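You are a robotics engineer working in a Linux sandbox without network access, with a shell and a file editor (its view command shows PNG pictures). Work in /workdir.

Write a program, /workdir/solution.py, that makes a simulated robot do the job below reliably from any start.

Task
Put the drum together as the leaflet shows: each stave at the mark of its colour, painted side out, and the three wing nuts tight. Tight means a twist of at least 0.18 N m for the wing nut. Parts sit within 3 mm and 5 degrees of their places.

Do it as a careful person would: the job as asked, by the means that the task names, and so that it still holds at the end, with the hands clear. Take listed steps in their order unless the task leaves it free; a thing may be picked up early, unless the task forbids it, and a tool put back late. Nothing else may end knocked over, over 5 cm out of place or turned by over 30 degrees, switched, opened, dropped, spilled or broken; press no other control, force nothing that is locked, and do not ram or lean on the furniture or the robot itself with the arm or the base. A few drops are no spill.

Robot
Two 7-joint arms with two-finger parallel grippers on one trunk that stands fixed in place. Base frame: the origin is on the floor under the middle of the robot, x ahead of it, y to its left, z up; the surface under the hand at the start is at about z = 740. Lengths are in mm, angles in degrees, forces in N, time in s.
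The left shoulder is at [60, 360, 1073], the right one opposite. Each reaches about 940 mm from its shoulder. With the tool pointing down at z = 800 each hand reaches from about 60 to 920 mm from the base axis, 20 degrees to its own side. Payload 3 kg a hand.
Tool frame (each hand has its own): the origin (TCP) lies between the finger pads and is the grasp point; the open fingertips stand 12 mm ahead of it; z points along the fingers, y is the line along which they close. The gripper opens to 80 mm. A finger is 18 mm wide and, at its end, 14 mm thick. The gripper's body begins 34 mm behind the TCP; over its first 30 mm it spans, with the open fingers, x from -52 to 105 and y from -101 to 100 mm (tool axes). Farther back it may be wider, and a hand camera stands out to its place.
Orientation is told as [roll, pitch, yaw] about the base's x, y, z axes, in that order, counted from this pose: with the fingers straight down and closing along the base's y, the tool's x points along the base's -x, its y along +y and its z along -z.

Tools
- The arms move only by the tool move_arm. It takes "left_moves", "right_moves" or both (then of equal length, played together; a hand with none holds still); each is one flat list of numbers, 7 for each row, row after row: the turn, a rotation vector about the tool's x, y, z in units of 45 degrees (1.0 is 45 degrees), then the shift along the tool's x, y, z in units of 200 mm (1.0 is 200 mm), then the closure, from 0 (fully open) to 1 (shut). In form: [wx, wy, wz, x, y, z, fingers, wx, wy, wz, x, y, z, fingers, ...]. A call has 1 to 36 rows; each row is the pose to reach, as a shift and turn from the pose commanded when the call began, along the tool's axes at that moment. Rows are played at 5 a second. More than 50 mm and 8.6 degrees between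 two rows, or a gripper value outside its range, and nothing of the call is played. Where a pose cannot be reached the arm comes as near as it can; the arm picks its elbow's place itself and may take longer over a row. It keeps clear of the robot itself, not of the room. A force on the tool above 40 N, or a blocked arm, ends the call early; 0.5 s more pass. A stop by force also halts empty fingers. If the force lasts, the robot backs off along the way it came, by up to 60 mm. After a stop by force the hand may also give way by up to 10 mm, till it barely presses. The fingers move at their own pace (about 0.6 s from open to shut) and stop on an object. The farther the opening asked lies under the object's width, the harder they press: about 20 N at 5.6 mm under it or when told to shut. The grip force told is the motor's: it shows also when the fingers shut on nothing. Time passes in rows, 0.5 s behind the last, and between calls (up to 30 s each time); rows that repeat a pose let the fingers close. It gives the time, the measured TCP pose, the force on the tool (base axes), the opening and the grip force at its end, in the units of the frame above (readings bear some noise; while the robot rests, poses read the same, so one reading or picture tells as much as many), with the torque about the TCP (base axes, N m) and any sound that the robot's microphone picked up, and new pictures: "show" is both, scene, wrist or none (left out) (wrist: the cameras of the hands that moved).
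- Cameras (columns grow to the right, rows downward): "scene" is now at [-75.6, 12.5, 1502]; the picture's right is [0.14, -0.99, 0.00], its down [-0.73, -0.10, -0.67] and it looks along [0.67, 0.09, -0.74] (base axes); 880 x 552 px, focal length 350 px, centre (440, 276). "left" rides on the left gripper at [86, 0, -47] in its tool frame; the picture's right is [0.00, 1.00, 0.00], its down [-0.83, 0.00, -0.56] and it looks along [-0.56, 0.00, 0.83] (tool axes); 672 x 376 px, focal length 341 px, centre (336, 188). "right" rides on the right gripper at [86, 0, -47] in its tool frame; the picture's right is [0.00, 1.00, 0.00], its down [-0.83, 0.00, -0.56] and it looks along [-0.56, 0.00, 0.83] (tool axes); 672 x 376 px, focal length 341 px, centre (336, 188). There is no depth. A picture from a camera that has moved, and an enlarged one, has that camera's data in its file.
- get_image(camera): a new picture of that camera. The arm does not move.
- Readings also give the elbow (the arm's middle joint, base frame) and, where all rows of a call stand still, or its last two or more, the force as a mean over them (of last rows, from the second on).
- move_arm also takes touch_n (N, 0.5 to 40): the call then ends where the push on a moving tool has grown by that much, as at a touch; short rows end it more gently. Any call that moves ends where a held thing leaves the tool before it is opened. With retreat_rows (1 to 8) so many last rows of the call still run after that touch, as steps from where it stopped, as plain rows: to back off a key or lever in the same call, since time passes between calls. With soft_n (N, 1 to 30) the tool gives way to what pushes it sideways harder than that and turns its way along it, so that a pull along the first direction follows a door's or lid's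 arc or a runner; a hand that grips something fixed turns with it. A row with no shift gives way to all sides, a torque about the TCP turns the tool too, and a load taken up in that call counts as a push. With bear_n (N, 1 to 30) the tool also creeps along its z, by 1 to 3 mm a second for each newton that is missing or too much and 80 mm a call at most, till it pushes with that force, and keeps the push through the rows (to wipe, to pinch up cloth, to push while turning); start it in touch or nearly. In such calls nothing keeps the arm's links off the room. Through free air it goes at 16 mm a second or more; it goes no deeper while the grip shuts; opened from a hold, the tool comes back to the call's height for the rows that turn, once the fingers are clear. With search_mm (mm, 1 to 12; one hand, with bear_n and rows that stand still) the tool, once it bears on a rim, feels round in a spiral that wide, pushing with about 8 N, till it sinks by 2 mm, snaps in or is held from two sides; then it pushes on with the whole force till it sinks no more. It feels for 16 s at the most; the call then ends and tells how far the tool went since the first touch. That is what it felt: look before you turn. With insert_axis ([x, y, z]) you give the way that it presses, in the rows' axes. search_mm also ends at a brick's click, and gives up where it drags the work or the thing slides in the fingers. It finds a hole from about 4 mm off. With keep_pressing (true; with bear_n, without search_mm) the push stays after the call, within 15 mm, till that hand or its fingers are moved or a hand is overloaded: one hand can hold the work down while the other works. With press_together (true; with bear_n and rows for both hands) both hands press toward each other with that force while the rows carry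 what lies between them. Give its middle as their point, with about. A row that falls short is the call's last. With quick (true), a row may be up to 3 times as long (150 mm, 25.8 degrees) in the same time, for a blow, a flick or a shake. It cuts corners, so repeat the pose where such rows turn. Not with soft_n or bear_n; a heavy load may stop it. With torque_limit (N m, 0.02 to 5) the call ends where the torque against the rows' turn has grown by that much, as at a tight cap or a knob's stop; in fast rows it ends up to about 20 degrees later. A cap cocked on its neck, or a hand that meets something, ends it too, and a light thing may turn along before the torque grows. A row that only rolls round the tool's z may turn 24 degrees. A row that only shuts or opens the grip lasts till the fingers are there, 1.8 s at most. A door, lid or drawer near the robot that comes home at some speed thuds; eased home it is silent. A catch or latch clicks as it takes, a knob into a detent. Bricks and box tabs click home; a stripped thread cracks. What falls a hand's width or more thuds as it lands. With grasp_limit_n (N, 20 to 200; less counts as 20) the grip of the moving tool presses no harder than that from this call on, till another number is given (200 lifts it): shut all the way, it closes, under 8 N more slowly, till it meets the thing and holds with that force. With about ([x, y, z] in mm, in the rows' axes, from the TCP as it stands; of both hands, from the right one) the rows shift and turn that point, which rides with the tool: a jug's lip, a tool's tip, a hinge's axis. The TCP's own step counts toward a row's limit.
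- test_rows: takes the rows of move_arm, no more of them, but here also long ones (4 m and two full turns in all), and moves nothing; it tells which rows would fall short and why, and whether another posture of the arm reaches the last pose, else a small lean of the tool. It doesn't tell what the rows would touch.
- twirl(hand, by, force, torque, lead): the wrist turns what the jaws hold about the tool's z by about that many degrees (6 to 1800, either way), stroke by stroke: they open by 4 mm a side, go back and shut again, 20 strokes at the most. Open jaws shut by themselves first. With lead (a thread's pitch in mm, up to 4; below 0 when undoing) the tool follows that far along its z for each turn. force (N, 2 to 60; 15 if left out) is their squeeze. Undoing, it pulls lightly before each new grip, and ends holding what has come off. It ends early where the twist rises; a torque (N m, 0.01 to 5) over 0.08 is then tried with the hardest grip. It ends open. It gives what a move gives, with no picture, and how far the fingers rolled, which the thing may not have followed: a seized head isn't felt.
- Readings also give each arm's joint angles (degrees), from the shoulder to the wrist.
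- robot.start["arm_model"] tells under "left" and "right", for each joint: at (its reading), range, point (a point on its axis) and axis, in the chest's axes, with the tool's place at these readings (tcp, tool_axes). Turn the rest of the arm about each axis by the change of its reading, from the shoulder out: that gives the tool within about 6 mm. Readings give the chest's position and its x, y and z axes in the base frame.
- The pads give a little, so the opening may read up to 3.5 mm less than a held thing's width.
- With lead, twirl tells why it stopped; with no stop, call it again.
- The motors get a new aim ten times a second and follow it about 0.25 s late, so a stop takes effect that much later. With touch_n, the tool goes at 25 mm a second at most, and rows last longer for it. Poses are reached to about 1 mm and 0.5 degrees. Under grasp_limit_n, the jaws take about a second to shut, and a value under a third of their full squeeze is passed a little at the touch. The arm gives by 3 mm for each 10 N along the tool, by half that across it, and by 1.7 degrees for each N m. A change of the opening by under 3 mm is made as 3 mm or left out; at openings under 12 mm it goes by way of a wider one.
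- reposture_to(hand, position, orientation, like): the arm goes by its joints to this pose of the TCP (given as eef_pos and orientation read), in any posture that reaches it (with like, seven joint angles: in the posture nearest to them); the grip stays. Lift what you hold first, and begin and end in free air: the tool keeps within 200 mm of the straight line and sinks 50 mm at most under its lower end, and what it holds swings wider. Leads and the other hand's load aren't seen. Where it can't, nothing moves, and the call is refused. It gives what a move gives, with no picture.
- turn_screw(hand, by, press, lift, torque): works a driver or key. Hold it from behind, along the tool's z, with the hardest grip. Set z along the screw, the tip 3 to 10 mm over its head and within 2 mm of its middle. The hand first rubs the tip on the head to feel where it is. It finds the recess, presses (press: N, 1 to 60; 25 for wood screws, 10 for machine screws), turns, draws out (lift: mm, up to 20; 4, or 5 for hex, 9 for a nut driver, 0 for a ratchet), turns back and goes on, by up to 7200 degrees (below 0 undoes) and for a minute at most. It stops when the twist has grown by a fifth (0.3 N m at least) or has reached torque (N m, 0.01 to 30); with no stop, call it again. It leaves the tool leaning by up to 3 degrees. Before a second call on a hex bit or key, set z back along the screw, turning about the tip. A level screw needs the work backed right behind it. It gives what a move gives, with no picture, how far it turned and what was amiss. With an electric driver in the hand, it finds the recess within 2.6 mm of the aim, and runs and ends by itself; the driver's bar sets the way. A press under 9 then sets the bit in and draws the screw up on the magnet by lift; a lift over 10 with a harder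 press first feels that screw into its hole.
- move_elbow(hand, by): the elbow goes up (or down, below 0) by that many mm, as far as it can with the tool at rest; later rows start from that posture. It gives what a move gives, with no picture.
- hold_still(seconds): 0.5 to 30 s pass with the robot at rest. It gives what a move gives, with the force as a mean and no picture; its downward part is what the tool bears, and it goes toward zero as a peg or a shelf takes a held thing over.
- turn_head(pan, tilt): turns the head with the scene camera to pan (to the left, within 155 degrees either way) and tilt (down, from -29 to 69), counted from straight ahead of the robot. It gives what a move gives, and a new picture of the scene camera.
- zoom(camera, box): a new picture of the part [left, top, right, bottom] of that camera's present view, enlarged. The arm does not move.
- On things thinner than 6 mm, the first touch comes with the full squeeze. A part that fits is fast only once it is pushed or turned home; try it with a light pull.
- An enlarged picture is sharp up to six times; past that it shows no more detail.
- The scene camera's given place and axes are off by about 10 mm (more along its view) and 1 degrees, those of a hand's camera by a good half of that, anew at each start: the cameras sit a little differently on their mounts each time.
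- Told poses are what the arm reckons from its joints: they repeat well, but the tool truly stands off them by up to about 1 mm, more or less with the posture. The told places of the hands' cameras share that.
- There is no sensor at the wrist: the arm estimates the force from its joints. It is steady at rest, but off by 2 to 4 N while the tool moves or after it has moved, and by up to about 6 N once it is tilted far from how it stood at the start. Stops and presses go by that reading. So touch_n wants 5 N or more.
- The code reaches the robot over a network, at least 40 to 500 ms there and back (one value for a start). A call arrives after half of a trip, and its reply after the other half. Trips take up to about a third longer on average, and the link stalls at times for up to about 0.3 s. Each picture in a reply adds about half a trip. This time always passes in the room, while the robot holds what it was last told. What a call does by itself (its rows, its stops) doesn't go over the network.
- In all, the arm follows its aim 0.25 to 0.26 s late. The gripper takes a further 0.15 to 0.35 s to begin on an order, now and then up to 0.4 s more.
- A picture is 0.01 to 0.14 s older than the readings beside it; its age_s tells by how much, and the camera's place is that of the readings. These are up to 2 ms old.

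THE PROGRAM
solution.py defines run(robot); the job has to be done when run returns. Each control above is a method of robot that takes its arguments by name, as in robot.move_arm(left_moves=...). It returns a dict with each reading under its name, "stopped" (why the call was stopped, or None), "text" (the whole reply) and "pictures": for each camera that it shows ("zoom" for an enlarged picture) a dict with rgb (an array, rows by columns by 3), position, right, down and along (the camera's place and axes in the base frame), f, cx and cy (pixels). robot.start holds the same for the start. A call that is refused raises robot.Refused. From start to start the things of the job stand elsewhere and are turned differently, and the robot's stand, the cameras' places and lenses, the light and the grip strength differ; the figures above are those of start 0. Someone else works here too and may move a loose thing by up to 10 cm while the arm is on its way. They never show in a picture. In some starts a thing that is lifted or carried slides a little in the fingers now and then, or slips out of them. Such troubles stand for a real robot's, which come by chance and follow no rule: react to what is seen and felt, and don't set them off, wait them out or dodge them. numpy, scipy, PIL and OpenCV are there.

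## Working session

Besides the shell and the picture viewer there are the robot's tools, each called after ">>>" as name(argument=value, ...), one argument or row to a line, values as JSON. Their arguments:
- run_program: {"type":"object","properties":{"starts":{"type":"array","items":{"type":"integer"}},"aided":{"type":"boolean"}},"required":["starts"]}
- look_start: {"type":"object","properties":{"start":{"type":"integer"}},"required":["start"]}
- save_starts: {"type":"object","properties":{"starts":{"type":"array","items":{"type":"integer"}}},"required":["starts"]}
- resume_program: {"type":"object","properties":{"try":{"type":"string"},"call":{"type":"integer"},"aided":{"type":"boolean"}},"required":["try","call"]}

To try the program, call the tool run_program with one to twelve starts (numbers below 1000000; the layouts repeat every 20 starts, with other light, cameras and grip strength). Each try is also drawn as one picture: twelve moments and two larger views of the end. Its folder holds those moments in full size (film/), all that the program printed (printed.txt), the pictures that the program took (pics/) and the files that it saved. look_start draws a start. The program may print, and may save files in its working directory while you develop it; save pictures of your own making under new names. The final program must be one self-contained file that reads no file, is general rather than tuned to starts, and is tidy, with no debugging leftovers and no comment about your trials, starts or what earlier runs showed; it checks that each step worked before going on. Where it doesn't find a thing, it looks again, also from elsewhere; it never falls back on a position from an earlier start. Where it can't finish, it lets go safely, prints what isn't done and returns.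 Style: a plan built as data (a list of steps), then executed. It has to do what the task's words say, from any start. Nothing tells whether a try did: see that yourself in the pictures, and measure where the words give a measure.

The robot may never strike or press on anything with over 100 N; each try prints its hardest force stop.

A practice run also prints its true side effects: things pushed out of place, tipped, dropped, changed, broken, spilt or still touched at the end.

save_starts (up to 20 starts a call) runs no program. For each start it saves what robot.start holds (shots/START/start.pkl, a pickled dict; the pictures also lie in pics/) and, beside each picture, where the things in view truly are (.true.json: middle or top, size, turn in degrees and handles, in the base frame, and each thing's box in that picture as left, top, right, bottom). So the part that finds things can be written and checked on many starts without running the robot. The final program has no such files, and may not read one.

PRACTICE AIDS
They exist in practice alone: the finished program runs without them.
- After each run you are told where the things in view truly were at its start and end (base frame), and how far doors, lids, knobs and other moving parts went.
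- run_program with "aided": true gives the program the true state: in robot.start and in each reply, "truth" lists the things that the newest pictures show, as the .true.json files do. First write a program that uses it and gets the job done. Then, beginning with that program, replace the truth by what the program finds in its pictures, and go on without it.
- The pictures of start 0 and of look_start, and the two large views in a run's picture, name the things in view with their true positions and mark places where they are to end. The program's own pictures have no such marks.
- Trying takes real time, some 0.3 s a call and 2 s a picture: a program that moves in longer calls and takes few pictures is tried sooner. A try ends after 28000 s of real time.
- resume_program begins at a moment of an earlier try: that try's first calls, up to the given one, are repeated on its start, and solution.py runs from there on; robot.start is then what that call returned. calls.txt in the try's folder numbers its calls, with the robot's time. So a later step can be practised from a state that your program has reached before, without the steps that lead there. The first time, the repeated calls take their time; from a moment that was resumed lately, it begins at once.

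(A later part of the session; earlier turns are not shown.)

```bash
cd /workdir && cat src/h_work.py
```

```text
# ---------------------------------------------------------------- the work

FULL_TWIST, DRAG = 0.55, 1.5
NUT_SEAT, NUT_START = 191.0, 196.0
OVER_NUT = pose(15.5 * Z, FINGERS_DOWN)
ANY_WAY = span(180, 15)[1:]


class Step:
    """One line of the plan: an action of the worker's, and for a part its seat, a pose in the base's frame.

    entry is how far above the seat the part first meets what takes it, above how far it is held to be
    aimed, and short how far it may be let go. turns are the turns about its axis that leave it
    the same, and lean is how far the tool may lean meanwhile.
    """

    def __init__(self, action, kind, seat=None, entry=0.0, above=50.0, short=0.0, turns=(0,), lean=20.0, colour=None):
        self.action, self.kind, self.colour = action, kind, colour
        self.seat, self.entry, self.above, self.short, self.turns, self.lean = seat, entry, above, short, turns, lean
        self.part, self.done = None, False

    @property
    def name(self):
        return f"{self.colour} {self.kind}" if self.colour else self.kind

    def fits(self, part, base):
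        """Whether the part is in this step's seat. A nut may be anywhere on its thread; a stave that is down is in its slot."""
        local = inv(base.pose @ self.seat) @ part.pose
        off = middle_of(part, local) - part.shape.cloud.mean(0)
        if self.kind == "nut":
            off[2] -= np.clip(off[2], NUT_SEAT - NUT_START, 0)
        if self.kind == "stave":
            off[0] -= np.clip(off[0], -6, 6)
        upright = abs(local[2, 2]) if self.kind == "buffer" else local[2, 2]
        turned = min(abs(wrap(heading(local[:, 0]) - a)) for a in self.turns)
        return part.name == self.name and norm(off) < 3.5 and upright > 0.995 and turned < 12


def make_plan(marks):
    """The leaflet's steps, in its order. marks are the colours at the base's nine slots."""
    rods = [polar(ROD_RADIUS, 120 * k) for k in range(3)]
    return [
        *(Step("place", "stave", slot, entry=TENON, above=154, lean=42, colour=colour)
          for colour in COLOURS for slot, mark in zip(BASE_SLOTS, marks) if mark == colour),
        Step("place", "ring", shift(z=SEAT_HEIGHTS["ring"]), entry=6.4, above=34, turns=ANY_WAY),
        Step("place", "head", shift(z=SEAT_HEIGHTS["head"]), entry=7, above=34, turns=ANY_WAY),
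        Step("place", "hoop", shift(z=SEAT_HEIGHTS["hoop"]), entry=24, above=50, short=6, turns=(0, 120, 240)),
        *(Step("place", "buffer", pose(rod + 179 * Z), entry=21, above=46, turns=ANY_WAY, lean=28) for rod in rods),
        *(Step("place", "nut", pose(rod + NUT_START * Z), entry=4, above=30, turns=ANY_WAY, lean=3) for rod in rods),
        Step("run_down", "running down of the nuts"),
        Step("tighten", "tightening of the nuts"),
    ]


class Worker:
    def __init__(self, robot):
        self.rig = Rig(robot)
        self.bench = Bench(self.rig)
        self.planner = Planner(self.rig, self.bench)
        self.router = Router(self.planner)
        self.plan, self.origin, self.idle = [], None, {hand: [] for hand in HANDS}

    # ---- looking

    def prepare(self):
        """Makes the plan. Where the things are not found, it looks again with the head turned."""
        rig, (pan, tilt) = self.rig, self.rig.reading["head pan, tilt"]
        for aside in 0, -9, 9, -4:
            with reported():
                if aside:
                    rig.turn_head(pan + aside, tilt)
                for hand in HANDS:
                    self.planner.retire(hand)
                self.explore()
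                self.plan = make_plan(self.bench.marks)
                return
            self.bench.forget()

    def explore(self):
        """Finds the base, sets the three cameras right on it and finds the parts."""
        rig, bench = self.rig, self.bench
        wide, overview = rig.look_wide(), bench.overview()
        if find_base(overview, bench.base) < SHOWS["base"]:
            raise Trouble("the base is not in sight")
        seen_base = bench.base.pose
        bench.base.pose = level(raised(seen_base, TABLE - seen_base[2, 3]))
        for hand in "right", "left":
            self.planner.call_up(hand)
            target, views = at(bench.base.pose) + BASE_HEIGHT * Z, []
            for yaw, aside, opening in (-45, -90, 80), (-20, 110, 30), (45, 90, 55), (20, -110, 15):
                axes = downward(heading(target - rig.arms[hand].points[0]) + yaw)
                rig.move(hand, pose(target - axes @ apply(CAMERA, [aside, 0, 345]), axes), opening=opening)
                views.append(rig.look(hand))
            bench.calibrate(hand, views)
        self.examine([overview], bench.take_stock(wide, overview, seen_base))

    def look_round(self, spot, yaws, radius=None):
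        """Pictures of a spot from those sides, by the nearer hand. With a radius, they are enlarged to show that much of it."""
        rig, views = self.rig, []
        hand = min(HANDS, key=lambda h: norm(rig.arms[h].points[0] - spot))
        self.planner.call_up(hand)
        for yaw in yaws:
            axes = downward(heading(spot - rig.arms[hand].points[0]) + yaw * rig.arms[hand].side)
            tool = pose(spot - axes @ apply(CAMERA, (self.bench.floor + 350 - spot[2]) * Z), axes)
            with contextlib.suppress(Trouble):
                self.planner.travel(hand, self.planner.drawn_in(rig.arms[hand], tool), 80)
                views.append(rig.look_at(spot + polar(radius, span(180, 30)), hand) if radius else rig.look(hand))
        return views

    def examine(self, views, doubtful, most=4):
        """Takes a close look at what may be missing parts in these views."""
        bench, looked = self.bench, []
        for quality, probe in doubtful:
            middle = middle_of(probe)
            if bench.missing(probe.kind) and bench.credible(probe, quality + 0.12, probe.pose) \
                    and len(looked) < most and all(norm(middle - spot) > 25 for spot in looked):
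                looked.append(middle)
                close = self.look_round(middle, (-120, -25, 70), np.ptp(probe.shape.cloud, axis=0).max() / 2 + 40)
                bench.confirm(close + views[:1 + 2 * (probe.kind == "stave")], probe)

    def survey(self):
        """Looks at all things anew, seeks those that are not where they were, and notes which steps still hold."""
        for _ in range(3):
            self.clear_hands()
            views = self.find_loose()
            self.take_score()
            if not self.bench.review_drum(views):
                return
            self.take_score()

    def find_loose(self):
        """Finds the base, the rack and all loose parts again. Returns the views of the drum."""
        bench = self.bench
        overview = bench.overview()
        bench.track_base(overview)
        bench.track_rack(overview)
        for part in bench.parts:
            part.known &= part.kind != "stave" or part.placed or bench.in_rack(part)
        of_drum = None
        for spot in bench.places_to_look():
            views = [overview] + self.look_round(np.r_[spot, bench.floor + 40], (-65, 65))
            bench.review(views, [p for p in bench.parts if not p.placed])
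            self.examine(views, bench.find_missing(views, spot + [[-240], [240]]))
            of_drum = of_drum or views
        return of_drum

    def take_score(self):
        """Notes which parts are in their seats, and so which steps are done."""
        bench = self.bench
        for step in self.plan:
            if step.action == "place" and not (step.part and step.part.covered):
                step.part = next((p for p in bench.bodies if step.fits(p, bench.base)), None)
                step.done = step.part is not None
                if step.done and step.kind == "stave":
                    step.part.pose = bench.base.pose @ step.seat
        for part in bench.parts:
            part.placed = any(step.part is part for step in self.plan)
        self.note_covered()

    def sight(self, hand, part, hemmed=False):
        """Measures the base and the held part in one pair of pictures. Among its like, the part is left to the hand's camera."""
        rig, bench = self.rig, self.bench
        load = apply(rig.where(part), part.shape.cloud)
        close, scene = rig.look(hand), rig.look_at(np.concatenate([bench.drum_outline(), load]))
        bench.track_base(scene, close)
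        if hemmed:
            bench.refine_held([close], part)
        else:
            bench.track_held([close, scene], part)

    # ---- taking and leaving

    def pick(self, move):
        """Takes the part. Tells whether it was where the move was planned for."""
        rig, bench, planner = self.rig, self.bench, self.planner
        hand, part, planned = move.hand, move.part, move.part.pose
        planner.tried.append(planned @ move.grasp.tool)
        planner.call_up(hand)
        planner.travel(hand, backed(planned @ move.grasp.tool, 38), move.grasp.opening)
        bench.relocate(rig.look(hand), part)
        if displacement(part, planned) > 7:
            return False
        grasp = min(planner.grasps(part), key=move.grasp.unlikeness)
        tool = part.pose @ grasp.tool
        if norm(turn_of(inv(rig.tool(hand)) @ tool)) > 12:
            return False
        rig.move(hand, backed(tool, 26))
        if rig.feel_way(hand, tool, 4) > 2.5:
            rig.move(hand, backed(tool, 38))
            raise Trouble(f"something is in the way of the fingers at the {part.name}")
        if grasp.flush:
            rig.feel_way(hand, raised(tool, -4), 1, 5)
        width = rig.set_fingers(hand, 0)
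        if not (3 < width < grasp.opening - 3 if grasp.rough else abs(width - grasp.width) < 3):
            rig.set_fingers(hand, grasp.opening)
            rig.move(hand, backed(tool, 38))
            raise Trouble(f"the fingers missed the {part.name}")
        self.origin, racked = part.pose, bench.in_rack(part)
        self.take(hand, part, grasp)
        for goal in pose(planner.way_out(part)) @ rig.tool(hand):
            if rig.feel_way(hand, goal, 5, 14) > 8:
                rig.feel_way(hand, tool)
                self.let_go(hand, grasp.opening)
                raise Trouble(f"the {part.name} does not come away")
        if not racked:
            planner.leave_edge(hand)
        return True

    def drag(self, move):
        """Draws the part over the table with the fingertips."""
        rig, hand, tool = self.rig, move.hand, move.part.pose @ move.grasp.tool
        self.planner.tried.append(tool)
        self.planner.call_up(hand)
        self.planner.travel(hand, raised(tool, 25), 0)
        if rig.feel_way(hand, raised(tool, -6), 2, 6) < 14:
            rig.feel_way(hand, raised(move.goal @ inv(move.part.pose), -2.5) @ rig.tool(hand), 5, 22)
            move.part.pose = pose((at(rig.tool(hand)) - at(tool)) * [1, 1, 0]) @ move.part.pose
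        rig.move(hand, raised(rig.tool(hand), 25), step=8)
        move.part.known = False

    def take(self, hand, part, grasp):
        self.rig.take(hand, part)
        part.pose = shift(y=-(part.pose @ grasp.tool)[1, 3]) @ part.pose

    def let_go(self, hand, opening):
        self.rig.release(hand)
        self.rig.set_fingers(hand, opening)
        self.rig.move(hand, backed(self.rig.tool(hand), 38), step=12)

    def put_down(self, hand, part, goal, opening):
        rig = self.rig
        self.planner.travel(hand, raised(goal @ inv(part.pose), 25))
        self.bench.track_held([rig.look(hand)], part)
        rig.feel_way(hand, raised(goal @ inv(part.pose), 7), 4)
        rig.feel_way(hand, raised(goal @ inv(part.pose), -3), 1, 5)
        rig.move(hand, raised(rig.tool(hand), 1))
        self.let_go(hand, opening)
        part.pose = self.router.settled(part, goal)

    def clear_hands(self):
        """Puts back what the hands hold, and parks them."""
        for hand, part in self.rig.held.items():
            if part:
                grasp = Grasp(inv(part.pose), min(self.rig.opening(hand) + 14, 80), self.rig.opening(hand))
                probe = Body(part.kind, part.shape, self.rig.where(part))
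                move = self.router.racking(part, hand, grasp) or next(self.router.stagings(probe, [(0, hand, grasp)]), None)
                try:
                    self.put_down(hand, part, move.goal if move else self.origin, grasp.opening)
                except Trouble:
                    if part.hand:
                        self.rig.feel_way(hand, raised(self.rig.tool(hand), -300), 5)
                        self.let_go(hand, grasp.opening)
                    part.known = False
        for hand in sorted(HANDS, key=lambda h: -self.rig.tool(h)[2, 3]):
            try:
                self.planner.park(hand)
            except Trouble:
                self.rig.unwind(hand)
                self.planner.retire(hand)

    def hand_over(self, giver, part, grasp):
        rig, bench, taker = self.rig, self.bench, other(giver)
        self.planner.travel(giver, self.router.meeting(giver, part, inv(part.pose)) @ inv(part.pose))
        bench.track_held([rig.look(giver), rig.look_at(apply(rig.where(part), part.shape.cloud))], part)
        rig.move(taker, backed(rig.where(part) @ grasp.tool, 150), opening=grasp.opening)
        for back in 50, 30:
            rig.move(taker, backed(rig.where(part) @ grasp.tool, back))
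            bench.track_held([rig.look(taker)], part)
        tool = rig.where(part) @ grasp.tool
        rig.move(taker, backed(tool, 24))
        if rig.feel_way(taker, tool, 4, 9) > 4 or abs(rig.set_fingers(taker, 0) - grasp.width) > 3:
            rig.set_fingers(taker, grasp.opening)
            rig.move(taker, backed(tool, 150))
            raise Trouble(f"the {taker} hand missed the {part.name}")
        rig.release(giver)
        self.take(taker, part, grasp)
        rig.set_fingers(giver, rig.opening(giver) + 20)
        rig.move(giver, backed(rig.tool(giver), 120), step=15)
        self.planner.park(giver)

    # ---- the steps

    def insert(self, hand, part, step, seat):
        """Brings the held part over its seat and lowers it in, trying round about where it meets an edge."""
        rig, bench = self.rig, self.bench
        outward = seat[:3, 1] * 6 if step.kind == "stave" else np.zeros(3)

        def aim(rise, aside=np.zeros(3)):
            return raised(bench.base.pose @ pose(aside) @ seat @ inv(part.pose), rise)

        for _ in range(3):
            self.planner.travel(hand, aim(step.above, outward))
            self.sight(hand, part)
            if norm((at(aim(step.above, outward)) - at(rig.tool(hand)))[:2]) < 12:
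                break
        points = part.shape.cloud[abs(part.shape.cloud[:, 2] - part.shape.cloud[:, 2].min()) < 1]
        for nudge in [(0, 0), (0, 0), *polar(0.9, [0, 180, 90, 270])[:, :2], *polar(1.7, span(180, 45)[1:])[:, :2]]:
            rig.move(hand, aim(step.above - 8, outward))
            if rig.feel_way(hand, aim(step.entry + 9, outward), 5) > 4 or rig.reading["stopped"]:
                raise Trouble(f"the {part.name} met something on its way down")
            self.sight(hand, part, step.kind == "stave")
            aside = seat[:3, :2] @ nudge
            rig.settle(hand, aim(step.entry + 3, aside), apply(part.pose, points))
            rig.feel_way(hand, raised(rig.tool(hand), -7), 1)
            proud = (rig.tool(hand) - aim(0))[2, 3]
            if proud < step.entry - 2:
                rig.feel_way(hand, raised(rig.tool(hand), -proud - 4), 2, 9)
                proud = (rig.tool(hand) - aim(0))[2, 3]
            if proud < step.short + 2.9:
                return
            rig.move(hand, raised(rig.tool(hand), step.entry + 8 - proud), aim(step.entry + 9, outward), step=6)
            rig.move(hand, aim(step.above, outward), step=15)
            self.sight(hand, part)
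        raise Trouble(f"the {part.name} does not go in")

    def place(self, step):
        """Brings a part for the step one move nearer to its seat."""
        bench, move = self.bench, self.router.first_move(step)
        hand, part, grasp, seat = move.hand, move.part, move.grasp, inv(bench.base.pose) @ move.goal
        if not grasp.width:
            self.drag(move)
            self.survey()
            return
        disturbs = bench.on_base(part)
        if not self.pick(move):
            return
        if not move.seats:
            self.put_down(hand, part, move.goal, grasp.opening)
            if disturbs or (part.kind == "stave" and (grasp.rough or displacement(part, move.goal) > 5)):
                self.survey()
            return
        if move.second:
            self.hand_over(hand, part, move.second)
            hand, grasp = other(hand), move.second
        self.insert(hand, part, step, seat)
        if step.kind == "nut":
            self.start_nut(hand, part, seat)
        else:
            self.let_go(hand, grasp.width + 10)
            part.pose = bench.base.pose @ seat
        step.part, step.done, part.placed = part, True, True
        self.check_seat(hand, part)
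        self.note_covered()

    def note_covered(self):
        """A part is out of sight once one of another kind lies on it."""
        for k, step in enumerate(self.plan):
            if step.part:
                step.part.covered = any(later.part and later.kind != step.kind for later in self.plan[k:])

    def check_seat(self, hand, part):
        close = self.rig.look(hand)
        if part.kind == "nut" or not self.bench.seated([close], part):
            self.bench.track_base(self.rig.look_at(self.bench.drum_outline()), close)
            if not self.bench.seated([close], part):
                part.known = part.kind != "stave"
                raise Trouble(f"the {part.name} does not sit right")

    # ---- the nuts

    def start_nut(self, hand, nut, seat):
        """Turns the nut, which sits on the rod's tip, onto the thread and leaves it."""
        turned, _ = self.rig.roll(hand, 250, 12, bear_n=5)
        self.rig.release(hand)
        nut.pose = pose(at(self.bench.base.pose @ seat) - PITCH * turned / 360 * Z, level(nut.pose)[:3, :3])
        self.rig.set_fingers(hand, WINGS_OPEN)
        self.leave_nut(hand, nut)

    def grip_barrel(self, hand, nut):
        """Takes the nut by its barrel, with the wings between the fingers, which drive them where the barrel slips.

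        Returns how far the wrist can turn from there.
        """
        rig, arm = self.rig, self.rig.arms[hand]
        tool = min(nut.pose @ spin(Z, [68, 248]) @ OVER_NUT, key=lambda t: abs(arm.wrist(t) - 55))
        if abs(arm.wrist(tool) - arm.wrist(rig.tool(hand))) > 10:
            rig.roll(hand, arm.wrist(rig.tool(hand)) - arm.wrist(tool), 22)
        rig.move(hand, tool)
        if not 13 < rig.set_fingers(hand, 0) < 30:
            rig.set_fingers(hand, WINGS_OPEN)
            raise Trouble("the fingers missed a nut's barrel")
        return 150 + arm.wrist(tool)

    def stroke(self, hand, nut, by, each):
        """Turns the gripped nut on. Tells whether the twist stopped the hand."""
        turned, stopped = self.rig.roll(hand, by, each, torque_limit=FULL_TWIST)
        sinks = np.clip(nut.pose[2, 3] - self.bench.floor - NUT_SEAT, 0, PITCH * turned / 360)
        nut.pose = raised(nut.pose, -sinks) @ spin(Z, -turned)
        return stopped

    def slack(self, nut):
        """How far the nut can be turned before it may meet its buffer."""
        return 360 * (nut.pose[2, 3] - self.bench.floor - NUT_SEAT - 0.3) / PITCH

    def pull_tight(self, hand, nut):
        """Turns the nut bit by bit till the wrist bears the full twist or the whole drum turns along.

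        The drum takes well over the twist that is asked to be turned on the table. Returns the nut's own turn, or None.
        """
        rig, bench = self.rig, self.bench
        turned, room, unseen, drag, twists = 0, 0, 0, 0, [0.2, 0.2]
        while drag < DRAG and min(twists[-3:]) < FULL_TWIST and turned < 1200:
            if room < 20:
                rig.set_fingers(hand, WINGS_OPEN)
                self.idle[hand].append(rig.moment(hand)[2])
                room = self.grip_barrel(hand, nut)
                bench.track_drag(hand, nut, unseen)
                unseen = 0
            by = np.interp(max(twists[-2:]), [0.1, 0.2, 0.35], [20, 10, 5])
            stopped = self.stroke(hand, nut, by, 4)
            twists.append(max(rig.moment(hand)[2] - np.median(self.idle[hand]), 0.2 * stopped))
            turned, room, unseen = turned + by, room - by, unseen + by
            if max(twists[-2:]) > 0.1:
                drag, unseen = bench.track_drag(hand, nut, unseen), 0
        rig.set_fingers(hand, WINGS_OPEN)
        return turned - drag if turned < 1200 else None

    def reach_nut(self, nut):
        """Brings the open fingers of the handier hand round the wings of a nut on its rod. Returns that hand."""
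        rig, planner = self.rig, self.planner
        ways = [(planner.strain(hand, tool, WINGS_OPEN, nut) + planner.parked(hand), hand, tool)
                for hand in HANDS for tool in nut.pose @ spin(Z, [0, 180]) @ OVER_NUT]
        _, hand, tool = min(ways, key=lambda w: w[0])
        grasp = inv(nut.pose) @ tool
        planner.call_up(hand)
        planner.travel(hand, backed(tool, 42), WINGS_OPEN)
        self.idle[hand].append(rig.moment(hand)[2])
        self.check_seat(hand, nut)
        rig.move(hand, backed(nut.pose @ grasp, 28))
        if rig.feel_way(hand, nut.pose @ grasp, 4) > 3:
            raise Trouble("something is in the way of the fingers at a nut")
        return hand

    def leave_nut(self, hand, nut):
        """Lifts the open fingers off, and turns the hand so that its camera faces the wings."""
        rig, wrist = self.rig, self.rig.arms[hand].wrist
        tools = [t for t in nut.pose @ spin(Z, [0, 180]) @ OVER_NUT if abs(wrist(t)) < 150]
        tool = min(tools, key=lambda t: abs(wrist(t) - wrist(rig.tool(hand))))
        rig.move(hand, backed(rig.tool(hand), 20), backed(tool, 42))
        self.idle[hand].append(rig.moment(hand)[2])

    def nuts(self):
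        return [step.part for step in self.plan if step.kind == "nut"]

    def run_down(self, step):
        """Turns each nut down till it nearly meets its buffer, so that the hoop stays level."""
        for nut in reversed(self.nuts()):
            if self.slack(nut) > 30:
                hand, stopped = self.reach_nut(nut), False
                while self.slack(nut) > 30 and not stopped:
                    stopped = self.stroke(hand, nut, min(self.slack(nut), self.grip_barrel(hand, nut)), 20)
                    self.rig.set_fingers(hand, WINGS_OPEN)
                    self.bench.track_drag(hand, nut, 8)
                self.leave_nut(hand, nut)
        step.done = True

    def tighten(self, step):
        """Goes round the nuts till one has been pulled tight and the other two are found tight after it."""
        firm = 0
        for nut in self.nuts() * 4:
            hand = self.reach_nut(nut)
            turned = self.pull_tight(hand, nut)
            self.leave_nut(hand, nut)
            firm = 0 if turned is None else firm + 1 if turned < 60 else 1
            if firm == 3:
                step.done = True
                return
        raise Trouble("the nuts do not get tight")

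    # ---- the whole job

    def do(self, step):
        for _ in range(8):
            getattr(self, step.action)(step)
            if step.done:
                return
        raise Trouble(f"the {step.name} does not get to its place")

    def carry_out(self):
        """Works through the plan. After a trouble it looks anew, till that has been in vain too often."""
        furthest = in_vain = 0
        for attempt in range(20):
            with reported():
                if attempt or self.bench.missing():
                    self.survey()
                for step in self.plan:
                    if not step.done:
                        self.do(step)
                return
            done = sum(step.done for step in self.plan)
            furthest, in_vain = max(furthest, done), 1 if done > furthest else in_vain + 1
            if in_vain > 5:
                return


def run(robot):
    worker = Worker(robot)
    worker.prepare()
    if not worker.plan:
        print("Nothing is done: the parts of the drum were not found.")
        return
    worker.carry_out()
    with reported():
        worker.clear_hands()
    undone = [step.name for step in worker.plan if not step.done]
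    print("Not done: " + ", ".join(undone) if undone else "The drum is put together.")
```

```bash
cd /workdir && cat t70.py; cat src/b_shapes.py | sed -n 60,162p; cat ls2.py
```

```text
import glob,re,numpy as np,collections
from scipy.spatial.transform import Rotation as Ro
C=collections.defaultdict(list)
for d in sorted(glob.glob('runs/0[345]*_*')):
    try: L=open(d+'/log.txt').read().split('\n')
    except: continue
    idx=[i for i,l in enumerate(L) if 'first_move' in l]+[len(L)]
    for a,b in zip(idx,idx[1:]):
        if 'first_move nut' not in L[a]: continue
        v=[np.array(x.split(),float) for x in re.findall(r'\[([-\d. ]+)\]',L[a])[:2]]
        R=Ro.from_rotvec(v[0][3:],degrees=True).as_matrix(); G=Ro.from_rotvec(v[1][3:],degrees=True).as_matrix()
        seg=L[a:b]; lift=[i for i,l in enumerate(seg) if "'touch_n': 14" in l]
        if not lift: continue
        w=float(re.search(r' w ([\d.]+)',seg[lift[0]-1]).group(1)); txt=' '.join(seg[:40])
        pose='up' if R[2,2]>.7 else 'down' if R[2,2]<-.7 else ('pitched' if R[2,2]<-.25 else 'side')+('+roll' if abs(R[2,1])>.12 else '')
        kind='tips' if abs(G[1,1])>.9 else 'axial' if abs(G[2,1])>.8 else 'other'
        out='inj' if 'INJECT' in txt else 'SLIP' if 'nut slipped' in txt else 'ok'
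        C[pose,kind].append((out,w,d[5:]))
for k,v in sorted(C.items()):
    print(k,len(v),'w',np.percentile([x[1] for x in v],[0,10,50,90,100]).round(1),[x[1:] for x in v if x[0]=='SLIP'])
        shape.cloud = np.concatenate([rim + z * Z for z in np.linspace(low, high, int((high - low) / 8) + 2)])
    return shape


def box(xs, ys, zs, step=4.0):
    (x0, x1), (y0, y1) = sorted(xs), sorted(ys)
    return prism([(x0, y0), (x1, y0), (x1, y1), (x0, y1)], *zs, step=step)


def cylinder(r, low, high, step=4.0, hollow=False):
    n = int(np.clip(2.4 * r, 24, 120))
    return prism(polar(r / np.cos(np.pi / n), np.arange(n) * 360 / n), low, high, step, hollow)


def tube(inner, outer, low, high, step=4.0):
    shape = cylinder(outer, low, high, step) + cylinder(inner, low, high, step, hollow=True)
    radii = np.array([1.01 * inner, outer, outer, 1.01 * inner])
    sectors = prism(polar(radii, [-7.5, -7.5, 7.5, 7.5]), low, high).unseen().around(24)
    shape.solids = sectors.solids
    shape.cloud = np.concatenate([shape.cloud, shape.cloud * [inner / outer, inner / outer, 1]])
    return shape


def drawn(points, step=3.0):
    """A line drawn on a level face."""
    return sum((line(a, b, Z, Z, step) for a, b in zip(points[:-1], points[1:])), Shape())


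BASE_HEIGHT, SLOT_RADIUS, ROD_RADIUS, ROD_HEIGHT = 26.4, 64.0, 99.0, 200.0
COLOURS = ("red", "white", "blue")
STAVE_LENGTH, TENON, PITCH = 120.0, 12.0, 1.0
THREAD = cylinder(3, -30, -0.9, 1.2).where(lambda x, y, z: z > -29.9)
RACK_HEIGHT, LEAFLET_LEAN = 20.0, 30.0
RACK_SLOTS = pose(grid([-78, 0, 78], [-46, 0, 46], RACK_HEIGHT + STAVE_LENGTH))
BASE_SLOTS = spin(Z, np.arange(-70, 290, 40)) @ shift(0, SLOT_RADIUS, BASE_HEIGHT + STAVE_LENGTH)


def base_shape():
    """Origin on the table under the axis, x toward a rod."""
    top = BASE_HEIGHT
    slot = drawn([[59.9, -12, top], [66.8, -12, top], [66.8, 12, top], [59.9, 12, top], [59.9, -12, top]])
    arc = np.linspace(-16.2, 16.2, 9)
    for inner, outer in (51.5, 58.2), (71.1, 79.2):
        slot += drawn(np.concatenate([polar(inner, arc, top), polar(outer, arc[::-1], top), polar(inner, arc[:1], top)]))
    ear = box((86, 110.8), (-12, 12), (4, 7.8), 2.5).where(lambda x, y, z: (x > 88) & (z > 7.7))
    rod = cylinder(2.7, 12, 170).where(lambda x, y, z: abs(z - 92) < 77) + THREAD.moved(shift(z=ROD_HEIGHT))
    body = cylinder(85, 0, 16).where(lambda x, y, z: z > 15.9) + tube(50, 80, 0, top).unseen()
    body += Shape(cloud=polar(65, span(180, 8), top))
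    return slot.moved(spin(Z, 20)).around(9) + (ear + rod.moved(shift(ROD_RADIUS))).around(3) + body


def stave_shape():
    """Origin in the middle of the top end, z up along it, y out of the painted side."""
    outline = np.vstack([[[-20.9, 58, 0], [20.9, 58, 0]], polar(69, np.linspace(70.2, 109.8, 11))]) - [0, 63.5, 0]
    tenon = box((-11.5, 11.5), (-3.2, 2.8), (-STAVE_LENGTH - TENON, -STAVE_LENGTH), 2.5)
    feet = prism(outline * [0.969, 1, 1], -STAVE_LENGTH, 0, 0.6).where(
        lambda x, y, z: (z < 0.1 - STAVE_LENGTH) & (abs(x) > 20.3) & (y < 1.4))
    return prism(outline, -STAVE_LENGTH, 0, 2.5) + tenon.where(lambda x, y, z: z < -STAVE_LENGTH - 1) + Shape(feet.edges, feet.smooth)


def nut_shape():
    """Origin under the barrel, z along the thread, the wings along y."""
    outline = [(8.4, 2.7), (12, 4), (20, 14), (20, 21), (17, 24), (12, 23), (6, 11)]
    wing = prism(outline, -1.75, 1.75, 1.5).moved(pose(axes=np.column_stack([Y, Z, X])))
    return cylinder(8.5, 0, 11, 1.5) + cylinder(3.3, 0, 11, hollow=True).where(lambda x, y, z: abs(z - 5.5) > 5) \
        + wing.where(lambda x, y, z: (y > 8.7) | (z > 11.2)).around(2)


def hoop_shape():
    """Origin under the middle, x toward an ear."""
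    ear = box((84, 111), (-12.5, 12.5), (13, 16), 2.5).where(lambda x, y, z: (x > 86) & (z > 15.9))
    hole = cylinder(3.8, 13, 16, hollow=True).where(lambda x, y, z: z > 15.9).moved(shift(ROD_RADIUS))
    wall = tube(79.7, 85.1, 0, 16).where(
        lambda x, y, z: (abs(wrap(np.degrees(np.arctan2(y, x)), 120)) > 9) | (np.hypot(x, y) < 82))
    return wall + (ear + hole).around(3)


def skirt(mouth, inner, outer):
    """The low wall under the ring and under the head, which narrows from its mouth upward."""
    return tube(mouth, outer, 0, 7).where(lambda x, y, z: z < 6.9) + cylinder(inner, 0, 7, hollow=True).where(lambda x, y, z: z > 6.9)


def fingers_shape(opening):
    """The fingers in the tool's frame, with the edges that the hand's camera sees of them."""
    y = opening / 2
    finger = line([8.8, y + 1, 9.7], [8.8, y + 13, 9.7], X, X, 1)
    finger += line([8.8, y + 9.05, -6], [8.8, y + 9.05, 8.5], X, X, 0.7) + line([8.8, y + 14.05, -6], [8.8, y + 14.05, 7], X, X, 1)
    finger += box((-8.8, 8.8), (y + 0.5, y + 14), (-7.3, 9.7)).unseen()
    finger += box((-10.5, 10.5), (y + 2, y + 24), (-34, -7.3)).unseen()
    return finger + finger.moved(pose(axes=np.diag([1.0, -1.0, 1.0])))


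BASE, STAVE, NUT, HOOP = base_shape(), stave_shape(), nut_shape(), hoop_shape()
RING = tube(56.6, 78, 7, 21).where(lambda x, y, z: (z > 7.1) | (np.hypot(x, y) < 60)) + skirt(74.5, 71, 78)
HEAD = tube(70.4, 76.5, 8.7, 22) + cylinder(86.3, 7, 8.7).where(lambda x, y, z: z > 7.1) + skirt(81, 79, 86.3) \
    + Shape(cloud=grid(span(48, 12), span(48, 12), 8.7))
BUFFER = cylinder(10, 0, 12, 1.5) + cylinder(3.5, 0, 12, hollow=True).where(lambda x, y, z: abs(z - 6) > 5.9)
RACK = box((-115, 115), (-62, 62), (0, RACK_HEIGHT), 6) + Shape(cloud=grid(span(108, 12), span(48, 12), RACK_HEIGHT))
FULL_RACK = sum(map(STAVE.moved, RACK_SLOTS), RACK.unseen())
LEAFLET = box((0, 2), (-210, 210), (0, 297), 12).where(lambda x, y, z: x < 0.1).moved(shift(z=2) @ spin(Y, LEAFLET_LEAN))
LEAFLET.cloud = apply(spin(Y, LEAFLET_LEAN), grid(0, span(210, 15), np.arange(0, 301, 15)))


import sys,re
L=open(f'/workdir/runs/{sys.argv[1]}/log.txt').read().split('\n'); a=int(sys.argv[2]) if len(sys.argv)>2 else 0; n=int(sys.argv[3]) if len(sys.argv)>3 else 60
out=[]
for l in L:
    if not re.search(r'^==|first_move|TROUBLE|INJECT|identify|sightings|  drag',l) or 'injected' in l: continue
    l=re.sub(r'\s+',' ',l).replace('[ ','[').replace(' ]',']').replace('.0,',',').replace('.0]',']').replace('. ',' ').replace('.]',']').replace(', ',' ')
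    l=re.sub(r'\(\d+\.\ds\)','',l).replace('first_move','MV').replace('sightings','S').replace(' stave','')
    if 'identify' in l: l=' id '+re.sub(r'(-?\d+)\.\d+',r'\1',l.split('identify')[1].split('z')[0])+'z'+l.split(' z')[1]
    if l.startswith(' S'): l=l[:l.index('(',l.index('(')+1)+24] if l.count('(')>1 else l
    out.append(l.strip()[:150])
print(len(out)); print('\n'.join(out[a:a+n]))
```

```bash
cd /workdir && python t70.py | cut -c1-250; sed -n 1,140p src/e_find.py
```

```text
('pitched', 'tips') 4 w [38.8 38.9 39.1 39.2 39.3] []
('side', 'axial') 1 w [10.6 10.6 10.6 10.6 10.6] []
('side', 'other') 1 w [34.5 34.5 34.5 34.5 34.5] []
('side', 'tips') 25 w [38.6 38.9 39.1 39.2 39.3] []
('side+roll', 'tips') 15 w [37.2 37.6 37.7 37.9 38.1] [(37.8, '052_start145'), (37.2, '058_start148'), (37.7, '058_start149'), (37.8, '058_start151')]
('up', 'tips') 34 w [39.  39.  39.1 39.2 39.3] [(39.2, '052_start142'), (39.2, '052_start142')]
# ---------------------------------------------------------------- finding things

TABLE = 740.0
AREA = np.array([[300, -500], [980, 620]], float)
SEAT_HEIGHTS = {"ring": 140, "head": 154, "hoop": 163}
FLAT = [4, 4, 1, 0.3, 0.3, 4]
LYING_NUT = [turn(pitch * Y) @ turn(roll * Z) for pitch, roll in ((90, 0), (116, 0), (90, 22), (90, -22))]
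RESTS = {"ring": [np.eye(3)], "head": [np.eye(3)], "hoop": [np.eye(3)], "buffer": [np.eye(3), turn(90 * Y)],
         "nut": LYING_NUT + [np.eye(3), turn(180 * Y)]}


def chart(view, height, step, area=AREA):
    """The picture as seen from above at that height: its points, their colours, and which are in sight."""
    xs, ys = (np.arange(low, high, step) for low, high in np.transpose(area))
    points = grid(xs, ys, height).reshape(len(xs), len(ys), 3)
    pixels = view.project(points)
    return points, view.read(view.rgb, pixels), view.inside(pixels)


def summits(points, values, size, least):
    found = (values == ndimage.maximum_filter(values, size)) & (values > least)
    return points[found][np.argsort(-values[found])]


def find_base(view, base):
    """Finds the base by its circle of marks, in a picture whose camera may be well off. Tells how well it shows."""
    points, image, seen = chart(view, TABLE + BASE_HEIGHT, 2.0)
    radius = np.hypot(*np.meshgrid(span(82, 2), span(82, 2)))
    marks, middle = (abs(radius - 55) < 5) | (abs(radius - 75) < 6), radius < 42
    kernel = (marks / marks.sum() - 2 * middle / middle.sum()).astype(np.float32)
    paints = paint_map(image)
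    shares = np.min([cv2.filter2D(((paints == k) & seen).astype(np.float32), -1, kernel) for k in range(2)], 0)
    found = [(0, base.pose)]
    for spot in summits(points, shares, 21, 0.02)[:6]:
        if max(f[0] for f in found) > 0.45:
            break
        toward = (at(view.pose) - spot) / (view.pose[2, 3] - spot[2])
        rests = [pose(toward * rise + TABLE * Z) for rise in span(30, 6)]
        frames = (pose(spot * [1, 1, 0] + grid(span(9, 3), span(9, 3), 0))[:, None, None] @ np.array(rests)[:, None]
                  @ spin(Z, span(18, 4))).reshape(-1, 4, 4)
        found += hunt([view], base, frames, 3, span(3, 1), [4, 4, 8, 1.5, 1.5, 4], [], 3)
    best = max(found, key=lambda f: f[0])[1]
    found = []
    for turned in 0, 40, 80:
        base.pose = best @ spin(Z, turned)
        found.append((sharpen([view], base, [4, 4, 8, 1.5, 1.5, 2], []), base.pose))
    quality, base.pose = max(found, key=lambda f: f[0])
    return quality


def lattice(area, step):
    return grid(*(np.arange(low, high, step) for low, high in np.transpose(area)))


def find_round(views, body, floor, others, area=AREA):
    """Poses of the ring, the head or the hoop, as (support, pose), best first. One view finds it only where it lies flat."""
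    places, others = lattice(area, 4.0), [b for b in others if b is not body]
    for thing in others:
        if thing.kind in WALLED + ("base",) and not thing.hand:
            places = places[np.linalg.norm(places - at(thing.pose)[:2], axis=1) > 140]
    turns = span(60, 2) if body.kind == "hoop" else [0]
    found = hunt(views, body, spread_out(shift(z=floor), places, [0]), 4, turns, FLAT, others, 5) if len(places) else []
    if len(views) > 1:
        starts = [frame for _, frame in found[:1]]
        if not found or found[0][0] < 0.6:
            starts += tilted_rounds(views, body, floor, others, area)
            starts += [b.pose @ shift(z=SEAT_HEIGHTS[body.kind]) for b in others if b.kind == "base"]
        found = [either_way_up(views, body, frame, others) for frame in starts]
    return sorted(found, key=lambda f: -f[0])


def without_ears(body, frame):
    return Body(body.kind, body.shape.where(lambda x, y, z: np.hypot(x, y) < 87), frame)


def relief_of(bodies, floor, area, step):
    """The height of the known things over each cell of the area. Nothing can lie on a leaflet."""
    relief = np.full(np.int32((area[1] - area[0]) / step) + 2, floor)
    for body in (b for b in bodies if not b.hand):
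        points = apply(body.pose, body.shape.cloud)
        cells = tuple(np.clip(np.int32((points[:, :2] - area[0]) / step), 0, np.array(relief.shape) - 1).T)
        np.maximum.at(relief, cells, 5000 if body.kind == "leaflet" else points[:, 2])
    return np.maximum(relief, ndimage.maximum_filter(relief * (relief == 5000), 3))


def round_scores(views, wall, frames, blur, most):
    """The views' scores together. One that sees the part edge on counts for little, as any straight edge would do."""
    faces = [abs((unit(at(frames) - at(view.pose)) * frames[:, :3, 2]).sum(1)) for view in views]
    return sum(scores(view, wall, frames, blur, most=most) * np.minimum(face / 0.35, 1) for view, face in zip(views, faces))


def tilted_rounds(views, body, floor, others, area, step=8.0):
    """The likeliest poses of a round part at any tilt, with its lowest point on the table or set down on what is known."""
    wall, places, wide = without_ears(body, body.pose), lattice(area, step), area + [[-120], [120]]
    relief, rim = relief_of(others, floor, wide, step), Shape(cloud=np.concatenate([polar(80, span(180, 12), z) for z in (0, 20)]))
    frames, values = [], []
    for tilt in range(0, 181 if body.kind == "head" else 91, 10):
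        for way in np.linspace(0, 360, max(round(36 * np.sin(np.radians(tilt))), 1), endpoint=False):
            rest = resting(rim, turn(tilt * polar(1, way)), floor)
            under = apply(rest, rim.cloud)
            cells = np.int32((places[:, None] + under[:, :2] - wide[0]) / step)
            sunk = np.sort(relief[cells[..., 0], cells[..., 1]] - under[:, 2])
            on_table = np.column_stack([places, np.zeros(len(places))])[sunk[:, -14] < 15]
            on_things = np.column_stack([places, sunk[:, -3]])[(sunk[:, -3] > 6) & (sunk[:, -3] < 210) & (abs(tilt - 90) > 35)]
            tries = pose(np.vstack([on_table, on_things])) @ rest
            merit = round_scores(views, wall, tries, 4.5, 40)
            best = np.argsort(-merit)[:20]
            frames.append(tries[best])
            values.append(merit[best])
    around = grid(*[span(4, 4)] * 6)
    starts = peaks(np.concatenate(frames), np.concatenate(values), 40, 10, rim.cloud[::9])
    frames = np.reshape([varied(frame, pose(middle_of(body, frame)), around) for frame in starts], (-1, 4, 4))
    return peaks(frames, round_scores(views, wall, frames, 2, 100), 5, 14, [[0, 0, 10], [0, 0, 70]])


def either_way_up(views, body, frame, others):
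    """Fits a round part that is about in that pose, or upside down in it. Returns the best (support, pose)."""
    found, middle = [], shift(z=body.shape.cloud.mean(0)[2])
    sights = [pose(at(frame @ middle), turn(swing(Z, at(frame @ middle) - at(view.pose)))) for view in views]
    for over in 0, 180:
        wall = without_ears(body, frame @ middle @ spin(X, over) @ inv(middle))
        frames = np.concatenate([varied(wall.pose, sight, grid(0, 0, span(27, 3), span(6, 3), span(6, 3), 0)) for sight in sights])
        wall.pose = frames[round_scores(views, wall, frames, 1.8, 120).argmax()]
        sharpen(views, wall, [4, 4, 4, 5, 5, 5], others, (5, 2.5, 1.5))
        turned = wall.pose @ spin(Z, span(60, 1.5) if body.kind == "hoop" else [0])
        whole = Body(body.kind, body.shape, turned[sum(scores(view, body, turned, 1.5, most=500) for view in views).argmax()])
        quality = sharpen(views, whole, [2, 2, 2, 2, 2, 2], others, (2, 1, 0.8))
        facing_most = max(abs(sight[:3, 2] @ whole.pose[:3, 2]) for sight in sights)
        found.append((quality * min(sum(len(view.showing(whole, others)) for view in views) / 300, facing_most / 0.35, 1), whole.pose))
    return max(found, key=lambda f: f[0])


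def likeness(view, kind, height, area):
    """Where, seen from above, the picture is brassier (nut) or blacker (buffer) than its surroundings."""
    points, image, seen = chart(view, height, 1.5, np.array(area) + [[-40], [40]])
    ground, image = cv2.medianBlur(image, 51), cv2.GaussianBlur(image, (0, 0), 0.8)
    if kind == "nut":
        like = (tint(image)[..., 1] < tint(ground)[..., 1] - 0.22) & (tint(image)[..., 0] > 0)
    else:
        like = (abs(tint(image)).max(-1) < 0.25) & (image.max(-1) < 0.8 * ground.max(-1))
```

```bash
cd /workdir && sed -n 140,285p src/e_find.py; cat rp.py
```

```text
        like = (abs(tint(image)).max(-1) < 0.25) & (image.max(-1) < 0.8 * ground.max(-1))
    return points, cv2.GaussianBlur((like & seen).astype(np.float32), (0, 0), 5.5 if kind == "nut" else 4)


def find_small(views, body, floor, others, area=AREA, most=14):
    """Places where a buffer or a nut may lie, as (support, pose), best first."""
    rest, spots = [b for b in others if b is not body], []
    for view in views:
        points, like = likeness(view, body.kind, floor + 8, area)
        seen = summits(points, like, 17, 0.2 if body.kind == "nut" else 0.35)
        seen = seen[((seen[:, :2] > area[0]) & (seen[:, :2] < area[1])).all(1) & ~view.hidden(seen + 8 * Z, rest)]
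        spots += [spot for spot in seen[:most // len(views)] if all(norm(spot - s) > 6 for s in spots)]
    rests = [resting(body.shape, axes, floor) for axes in RESTS[body.kind]]
    found = []
    for spot in spots:
        frames = spread_out(rests, spot[:2] + grid(span(8, 1.6), span(8, 1.6)), np.arange(0, 360, 9))
        found += hunt(views, body, frames, 1.6, span(4, 2), [2, 2, 1, 4, 4, 4], rest, 4)[:1]
    return sorted((f for f in found if any(has_colour(view, body, f[1]) for view in views)), key=lambda f: -f[0])


def has_colour(view, body, frame):
    """Whether the view shows brass where a nut in that pose would be, or black where a buffer would."""
    points = apply(frame, 0.3 * body.shape.cloud.mean(0) + 0.7 * body.shape.cloud)
    colours, ground = (view.read(view.rgb, view.project(p)[None])[0] for p in (points, points.mean(0) + polar(26, span(180, 10))))
    red, blue = tint(colours).T
    match = (blue < -0.7) & (red < 0.6) if body.kind == "nut" else colours.max(1) < 0.62 * np.median(ground.max(1))
    return match.mean() > 0.3


def straight_edges(views, heights, area, leaflets):
    """For each straight edge of each view that is not print: the pairs of ends that it may have at those pairs of heights."""
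    for view in views:
        view.field(1)
        lines = cv2.HoughLinesP(np.uint8(view.fields[0].any(2)), 1, np.pi / 180, 20, minLineLength=28, maxLineGap=5)
        for line in np.reshape([] if lines is None else lines, (-1, 2, 2)) + 0.5:
            ends = np.stack([view.on_level(line[k], heights[:, k:k + 1]) for k in (0, 1)], 1)
            length = np.linalg.norm(ends[:, 1] - ends[:, 0], axis=1)
            ends = ends[(length > 22) & (length < 140) & ((ends[..., :2] > area[0]) & (ends[..., :2] < area[1])).all((1, 2))]
            ends = ends[~view.hidden(ends.mean(1) + 20 * unit(ends.mean(1) - at(view.pose)), leaflets)]
            if len(ends):
                yield ends


def along_edge(first, last, offsets):
    """Poses of a stave that runs along the line between two points, with those offsets from it and one end anywhere beyond."""
    slides = span(max(STAVE_LENGTH - norm(last - first), 0) / 2, 6) + STAVE_LENGTH / 2
    return pose([[x, y, z] for x, y in offsets for z in slides])


def lying_staves(views, floor, area, leaflets):
    """Poses of a stave that lies on a face, on the table or on low things, along any edge that one view shows."""
    for first, last in itertools.chain.from_iterable(straight_edges(views, grid(*[floor + np.arange(5, 36, 10)] * 2), area, leaflets)):
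        way = unit(last - first)
        across = unit(np.cross(Z, way))
        yield pose((first + last) / 2, np.column_stack([across, np.cross(way, across), way])) \
            @ along_edge(first, last, grid([-24, -20, 20, 24], 0.5))


def leaning_staves(views, floor, area, leaflets, count=60):
    """Poses of a stave along the edges in space on which the views agree best."""
    along, found, kept = np.linspace(0.05, 0.95, 10)[:, None], [], []
    for ends in straight_edges(views, grid(*[floor + np.arange(1, 240, 4.0)] * 2), area, leaflets):
        agree = [view.agreement(ends[:, :1] * (1 - along) + ends[:, 1:] * along, 2) for view in views]
        merit = (np.sum(agree, 0) - np.max(agree, 0)) * np.sqrt(np.linalg.norm(ends[:, 1] - ends[:, 0], axis=1))
        found.append((merit.max(), ends[merit.argmax()]))
    for _, ends in sorted(found, key=lambda f: -f[0]):
        if len(kept) < count and all(np.linalg.norm(np.cross(ends - k[0], unit(k[1] - k[0])), axis=1).max() > 4 for k in kept):
            kept.append(ends)
    for first, last in kept:
        corners = along_edge(first, last, ((-20.9, 5.5), (20.9, 5.5), (-23.4, -1.4), (23.4, -1.4)))
        for way in last - first, first - last:
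            yield pose((first + last) / 2, turn(swing(Z, way))) @ spin(Z, span(180, 10)[1:])[:, None] @ corners


def standing_staves(others):
    """Poses of a stave that stands in or on a slot of the base or of the rack."""
    for body in others:
        slots = {"base": BASE_SLOTS, "rack": RACK_SLOTS}.get(body.kind)
        if slots is not None:
            yield body.pose @ slots[:, None] @ varied(np.eye(4), np.eye(4), grid(span(3, 3), span(3, 3), [0, TENON], 0, 0, span(8, 8)))


def steady(frames, others, floor):
    """In which poses a stave could stay: over the table, not in a leaflet, and borne under its middle or on both sides of it."""
    points = (frames[:, :3, :3] @ grid(span(20, 20), 0, np.arange(-132, 1, 12)).T + frames[:, :3, 3:]).transpose(0, 2, 1)
    good = points[..., 2].min(1) > floor - 6
    for leaflet in (b for b in others if b.kind == "leaflet"):
        local = apply(inv(leaflet.pose @ spin(Y, LEAFLET_LEAN)), points[:, ::5])
        good &= ((local[..., 0] > 6) & (abs(local[..., 1]) < 200)).sum(1) < 2
    points, things = points[good], cKDTree(np.concatenate([apply(b.pose, b.shape.cloud) for b in others if b.kind != "leaflet"]))
    touch = (points[..., 2] < floor + 10) | (things.query(points, distance_upper_bound=14)[0] < 14)
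    along = ((points - points.mean(1, keepdims=True))[..., :2] * unit(frames[good, None, :2, 2])).sum(2)
    good[good] = (touch & (along < 15)).any(1) & (touch & (along > -15)).any(1)
    return good


def find_stave(views, stave, floor, others, area):
    """Poses in which a stave may stand, lean or lie, as (support, pose), best first."""
    leaflets, starts = [b for b in others if b.kind == "leaflet"], []
    for source in lying_staves(views, floor, area, leaflets), leaning_staves(views, floor, area, leaflets), standing_staves(others):
        frames = np.concatenate([np.reshape(f, (-1, 4, 4)) for f in (stave.pose, *source)])
        frames = frames[steady(frames, others, floor)]
        values = np.sort([scores(view, stave, frames, 2.5, most=90) for view in views], 0)[-2:].sum(0)
        starts += peaks(frames, values, 4, 20, [[0, 0, -60]])
    found = [flipped(views, frame, floor, others) for frame in [stave.pose] + starts]
    return sorted(found, key=lambda f: -f[0])


def flipped(views, frame, floor, others):
    """Fits a stave that is about in that pose, with either end and either face first. Returns the best (support, pose)."""
    found = []
    for end, face in grid([0, 180], [0, 180]):
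        stave = Body("stave", STAVE, frame @ shift(z=-60) @ spin(X, end) @ spin(Z, face) @ shift(z=60))
        quality = sharpen(views, stave, [4, 4, 4, 6, 6, 6], others, (6, 3, 1.5, 0.8))
        quality *= min(sum(len(view.showing(stave, others)) for view in views) / 150, 1) * paint_agreement(views, stave, others)
        found.append((quality * (1 if steady(stave.pose[None], others, floor)[0] else 0.7), stave.pose))
    return max(found, key=lambda f: f[0])


def paints_seen(views, stave, others):
    """The paints that the views show on the stave's outer side, top end, inner side and tenon, unless they see it edge on."""
    depths = np.arange(-100, 0, 8)
    outer = (polar(69.6, span(12, 6) + 90) - 63.5 * Y + depths[:, None, None] * Z).reshape(-1, 3)
    faces = (outer, Y), (grid(span(15, 3), span(2, 2), 0.5), Z), (grid(span(14, 7), -6, depths), Y), \
        (grid(span(8, 4), [-3.8, 3.4], [-128, -124]), Y)
    seen = []
    for points, normal in faces:
        facing_views = [v for v in views if abs(unit(apply(inv(stave.pose), at(v.pose)) - points.mean(0)) @ normal) > 0.2]
        seen.append([paint for v in facing_views if (paint := paint_of(v.colour(apply(stave.pose, points), others + [stave])))])
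    return seen


def paint_agreement(views, stave, others):
    """1 where the faces that should be painted are and the others are not, and less for each face that is otherwise."""
    faces = paints_seen(views, stave, others)
    return np.prod([0.75 + 0.25 * np.mean([(paint == "wood") == (k > 1) for paint in paints] or [1]) for k, paints in enumerate(faces)])


def stave_paint(views, stave, others):
    outer, top = paints_seen(views, stave, others)[:2]
    paints = [paint for paint in outer + outer + top if paint != "wood"]
    return max(paints, key=paints.count, default=None)


FINDERS = {"ring": find_round, "hoop": find_round, "head": find_round, "stave": find_stave, "buffer": find_small, "nut": find_small}

"""offline replay: from rp import *; R=Replay(run); w=R.worker(step) ..."""
OFFLINE=True; STOP=99; STATE=''; PATCH=''
exec(open('/workdir/dv.py').read())
exec(open('/workdir/hooks.py').read())
import zlib
class End(Exception): pass
class Replay:
    class Refused(Exception): pass
    def __init__(s,run):
        s.run=run if run.startswith('/') else '/workdir/runs/'+run; s.calls=[]
        with open(s.run+'/calls.pkl','rb') as f:
            s._start=pickle.load(f)
            while True:
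                try: s.calls.append(pickle.load(f))
                except Exception: break
        s.files=sorted(glob.glob(s.run+'/pics/*.png')); s.crc={}; s.n=0; s.i=0
        c=s.run+'/crc.pkl'
        if os.path.exists(c): s.crc=pickle.load(open(c,'rb'))
        else:
            for f in s.files: s.crc[zlib.crc32(np.ascontiguousarray(np.array(Image.open(f).convert('RGB'))).tobytes())]=f
            pickle.dump(s.crc,open(c,'wb'))
        s.start=s.fill(s._start); s.n=s._start.get('first',0); s.calls=[('none',{},s._start)]*s.n+s.calls
    def fill(s,o):
        if isinstance(o,dict): return {k:((np.array(Image.open(s.crc[v[1]]).convert('RGB')) if v[1] in s.crc else np.zeros((552,880,3),np.uint8)) if k=='rgb' else s.fill(v)) for k,v in o.items()}
        return o
    def __getattr__(s,name):
        if name.startswith('_'): raise AttributeError(name)
        def call(**k):
            if s.n>=len(s.calls): raise End('no more calls')
            nm,kk,r=s.calls[s.n]
            if nm!=name: raise End(f'call {s.n+1} differs: {nm} vs {name}')
            s.n+=1
            if isinstance(r,str): raise s.Refused(r)
            return s.fill(r)
        return call
    def states(s): return sorted(os.path.basename(f) for f in glob.glob(s.run+'/state_*.bin'))
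    def worker(s,name):
        f=sorted(glob.glob(s.run+f'/state_{name}*.bin'))[0]; w=_undump(open(f,'rb').read(),s); s.n=int(f[-8:-4]); _replan(w); w.rig.reading=s.reading(s.n); return w
    def reading(s,n):
        while n>0 and (isinstance(s.calls[n-1][2],str) or 'left_eef_pos' not in s.calls[n-1][2]): n-=1
        return s.calls[n-1][2] if n else s.start
    def view(s,w,n):
        """the picture of call n, with the worker's mounts"""
        nm,k,r=s.calls[n-1]; w.rig.reading=s.reading(n); r=s.fill(r); cam=list(r['pictures'])[0]
        return w.rig.view(r['pictures'][cam],k['camera'] if cam=='zoom' else cam)
    def mosaic(s,w,n):
        """the overview whose first tile is call n"""
        tiles=[]; m=n
        while m<=len(s.calls) and s.calls[m-1][0]=='zoom' and abs(np.diff(s.calls[m-1][1]['box'][::2])[0]-220)<1e-6: tiles.append(s.calls[m-1]); m+=1
        ys=sorted({t[1]['box'][1] for t in tiles}); rows=[[s.fill(t[2])['pictures']['zoom'] for t in tiles if t[1]['box'][1]==y] for y in ys]
        w.rig.reading=s.reading(n)
        return w.rig.view(dict(rows[0][0],rgb=np.vstack([np.hstack([t['rgb'] for t in r]) for r in rows])),'scene')
    def list(s,a=0,b=9999):
        print(' '.join(f"{i+1}:{c[1].get('camera','')[:1].upper() if c[0]=='get_image' else 'Z' if c[1]['camera']=='scene' else 'z'}" for i,c in enumerate(s.calls) if c[0] in('zoom','get_image') and a<=i+1<=b))
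def tile(ims,cols,wh=(400,300)):
    out=[]
    for im in ims:
        k=min(wh[0]/im.shape[1],wh[1]/im.shape[0]); im=cv2.resize(im,None,fx=k,fy=k,interpolation=cv2.INTER_AREA)[:wh[1],:wh[0]]
        out.append(np.pad(im,((0,wh[1]-im.shape[0]),(0,wh[0]-im.shape[1]),(0,0))))
    out+=[0*out[0]]*(-len(out)%cols)
    Image.fromarray(np.vstack([np.hstack(out[i:i+cols]) for i in range(0,len(out),cols)])).save('/workdir/v/a.png')
```

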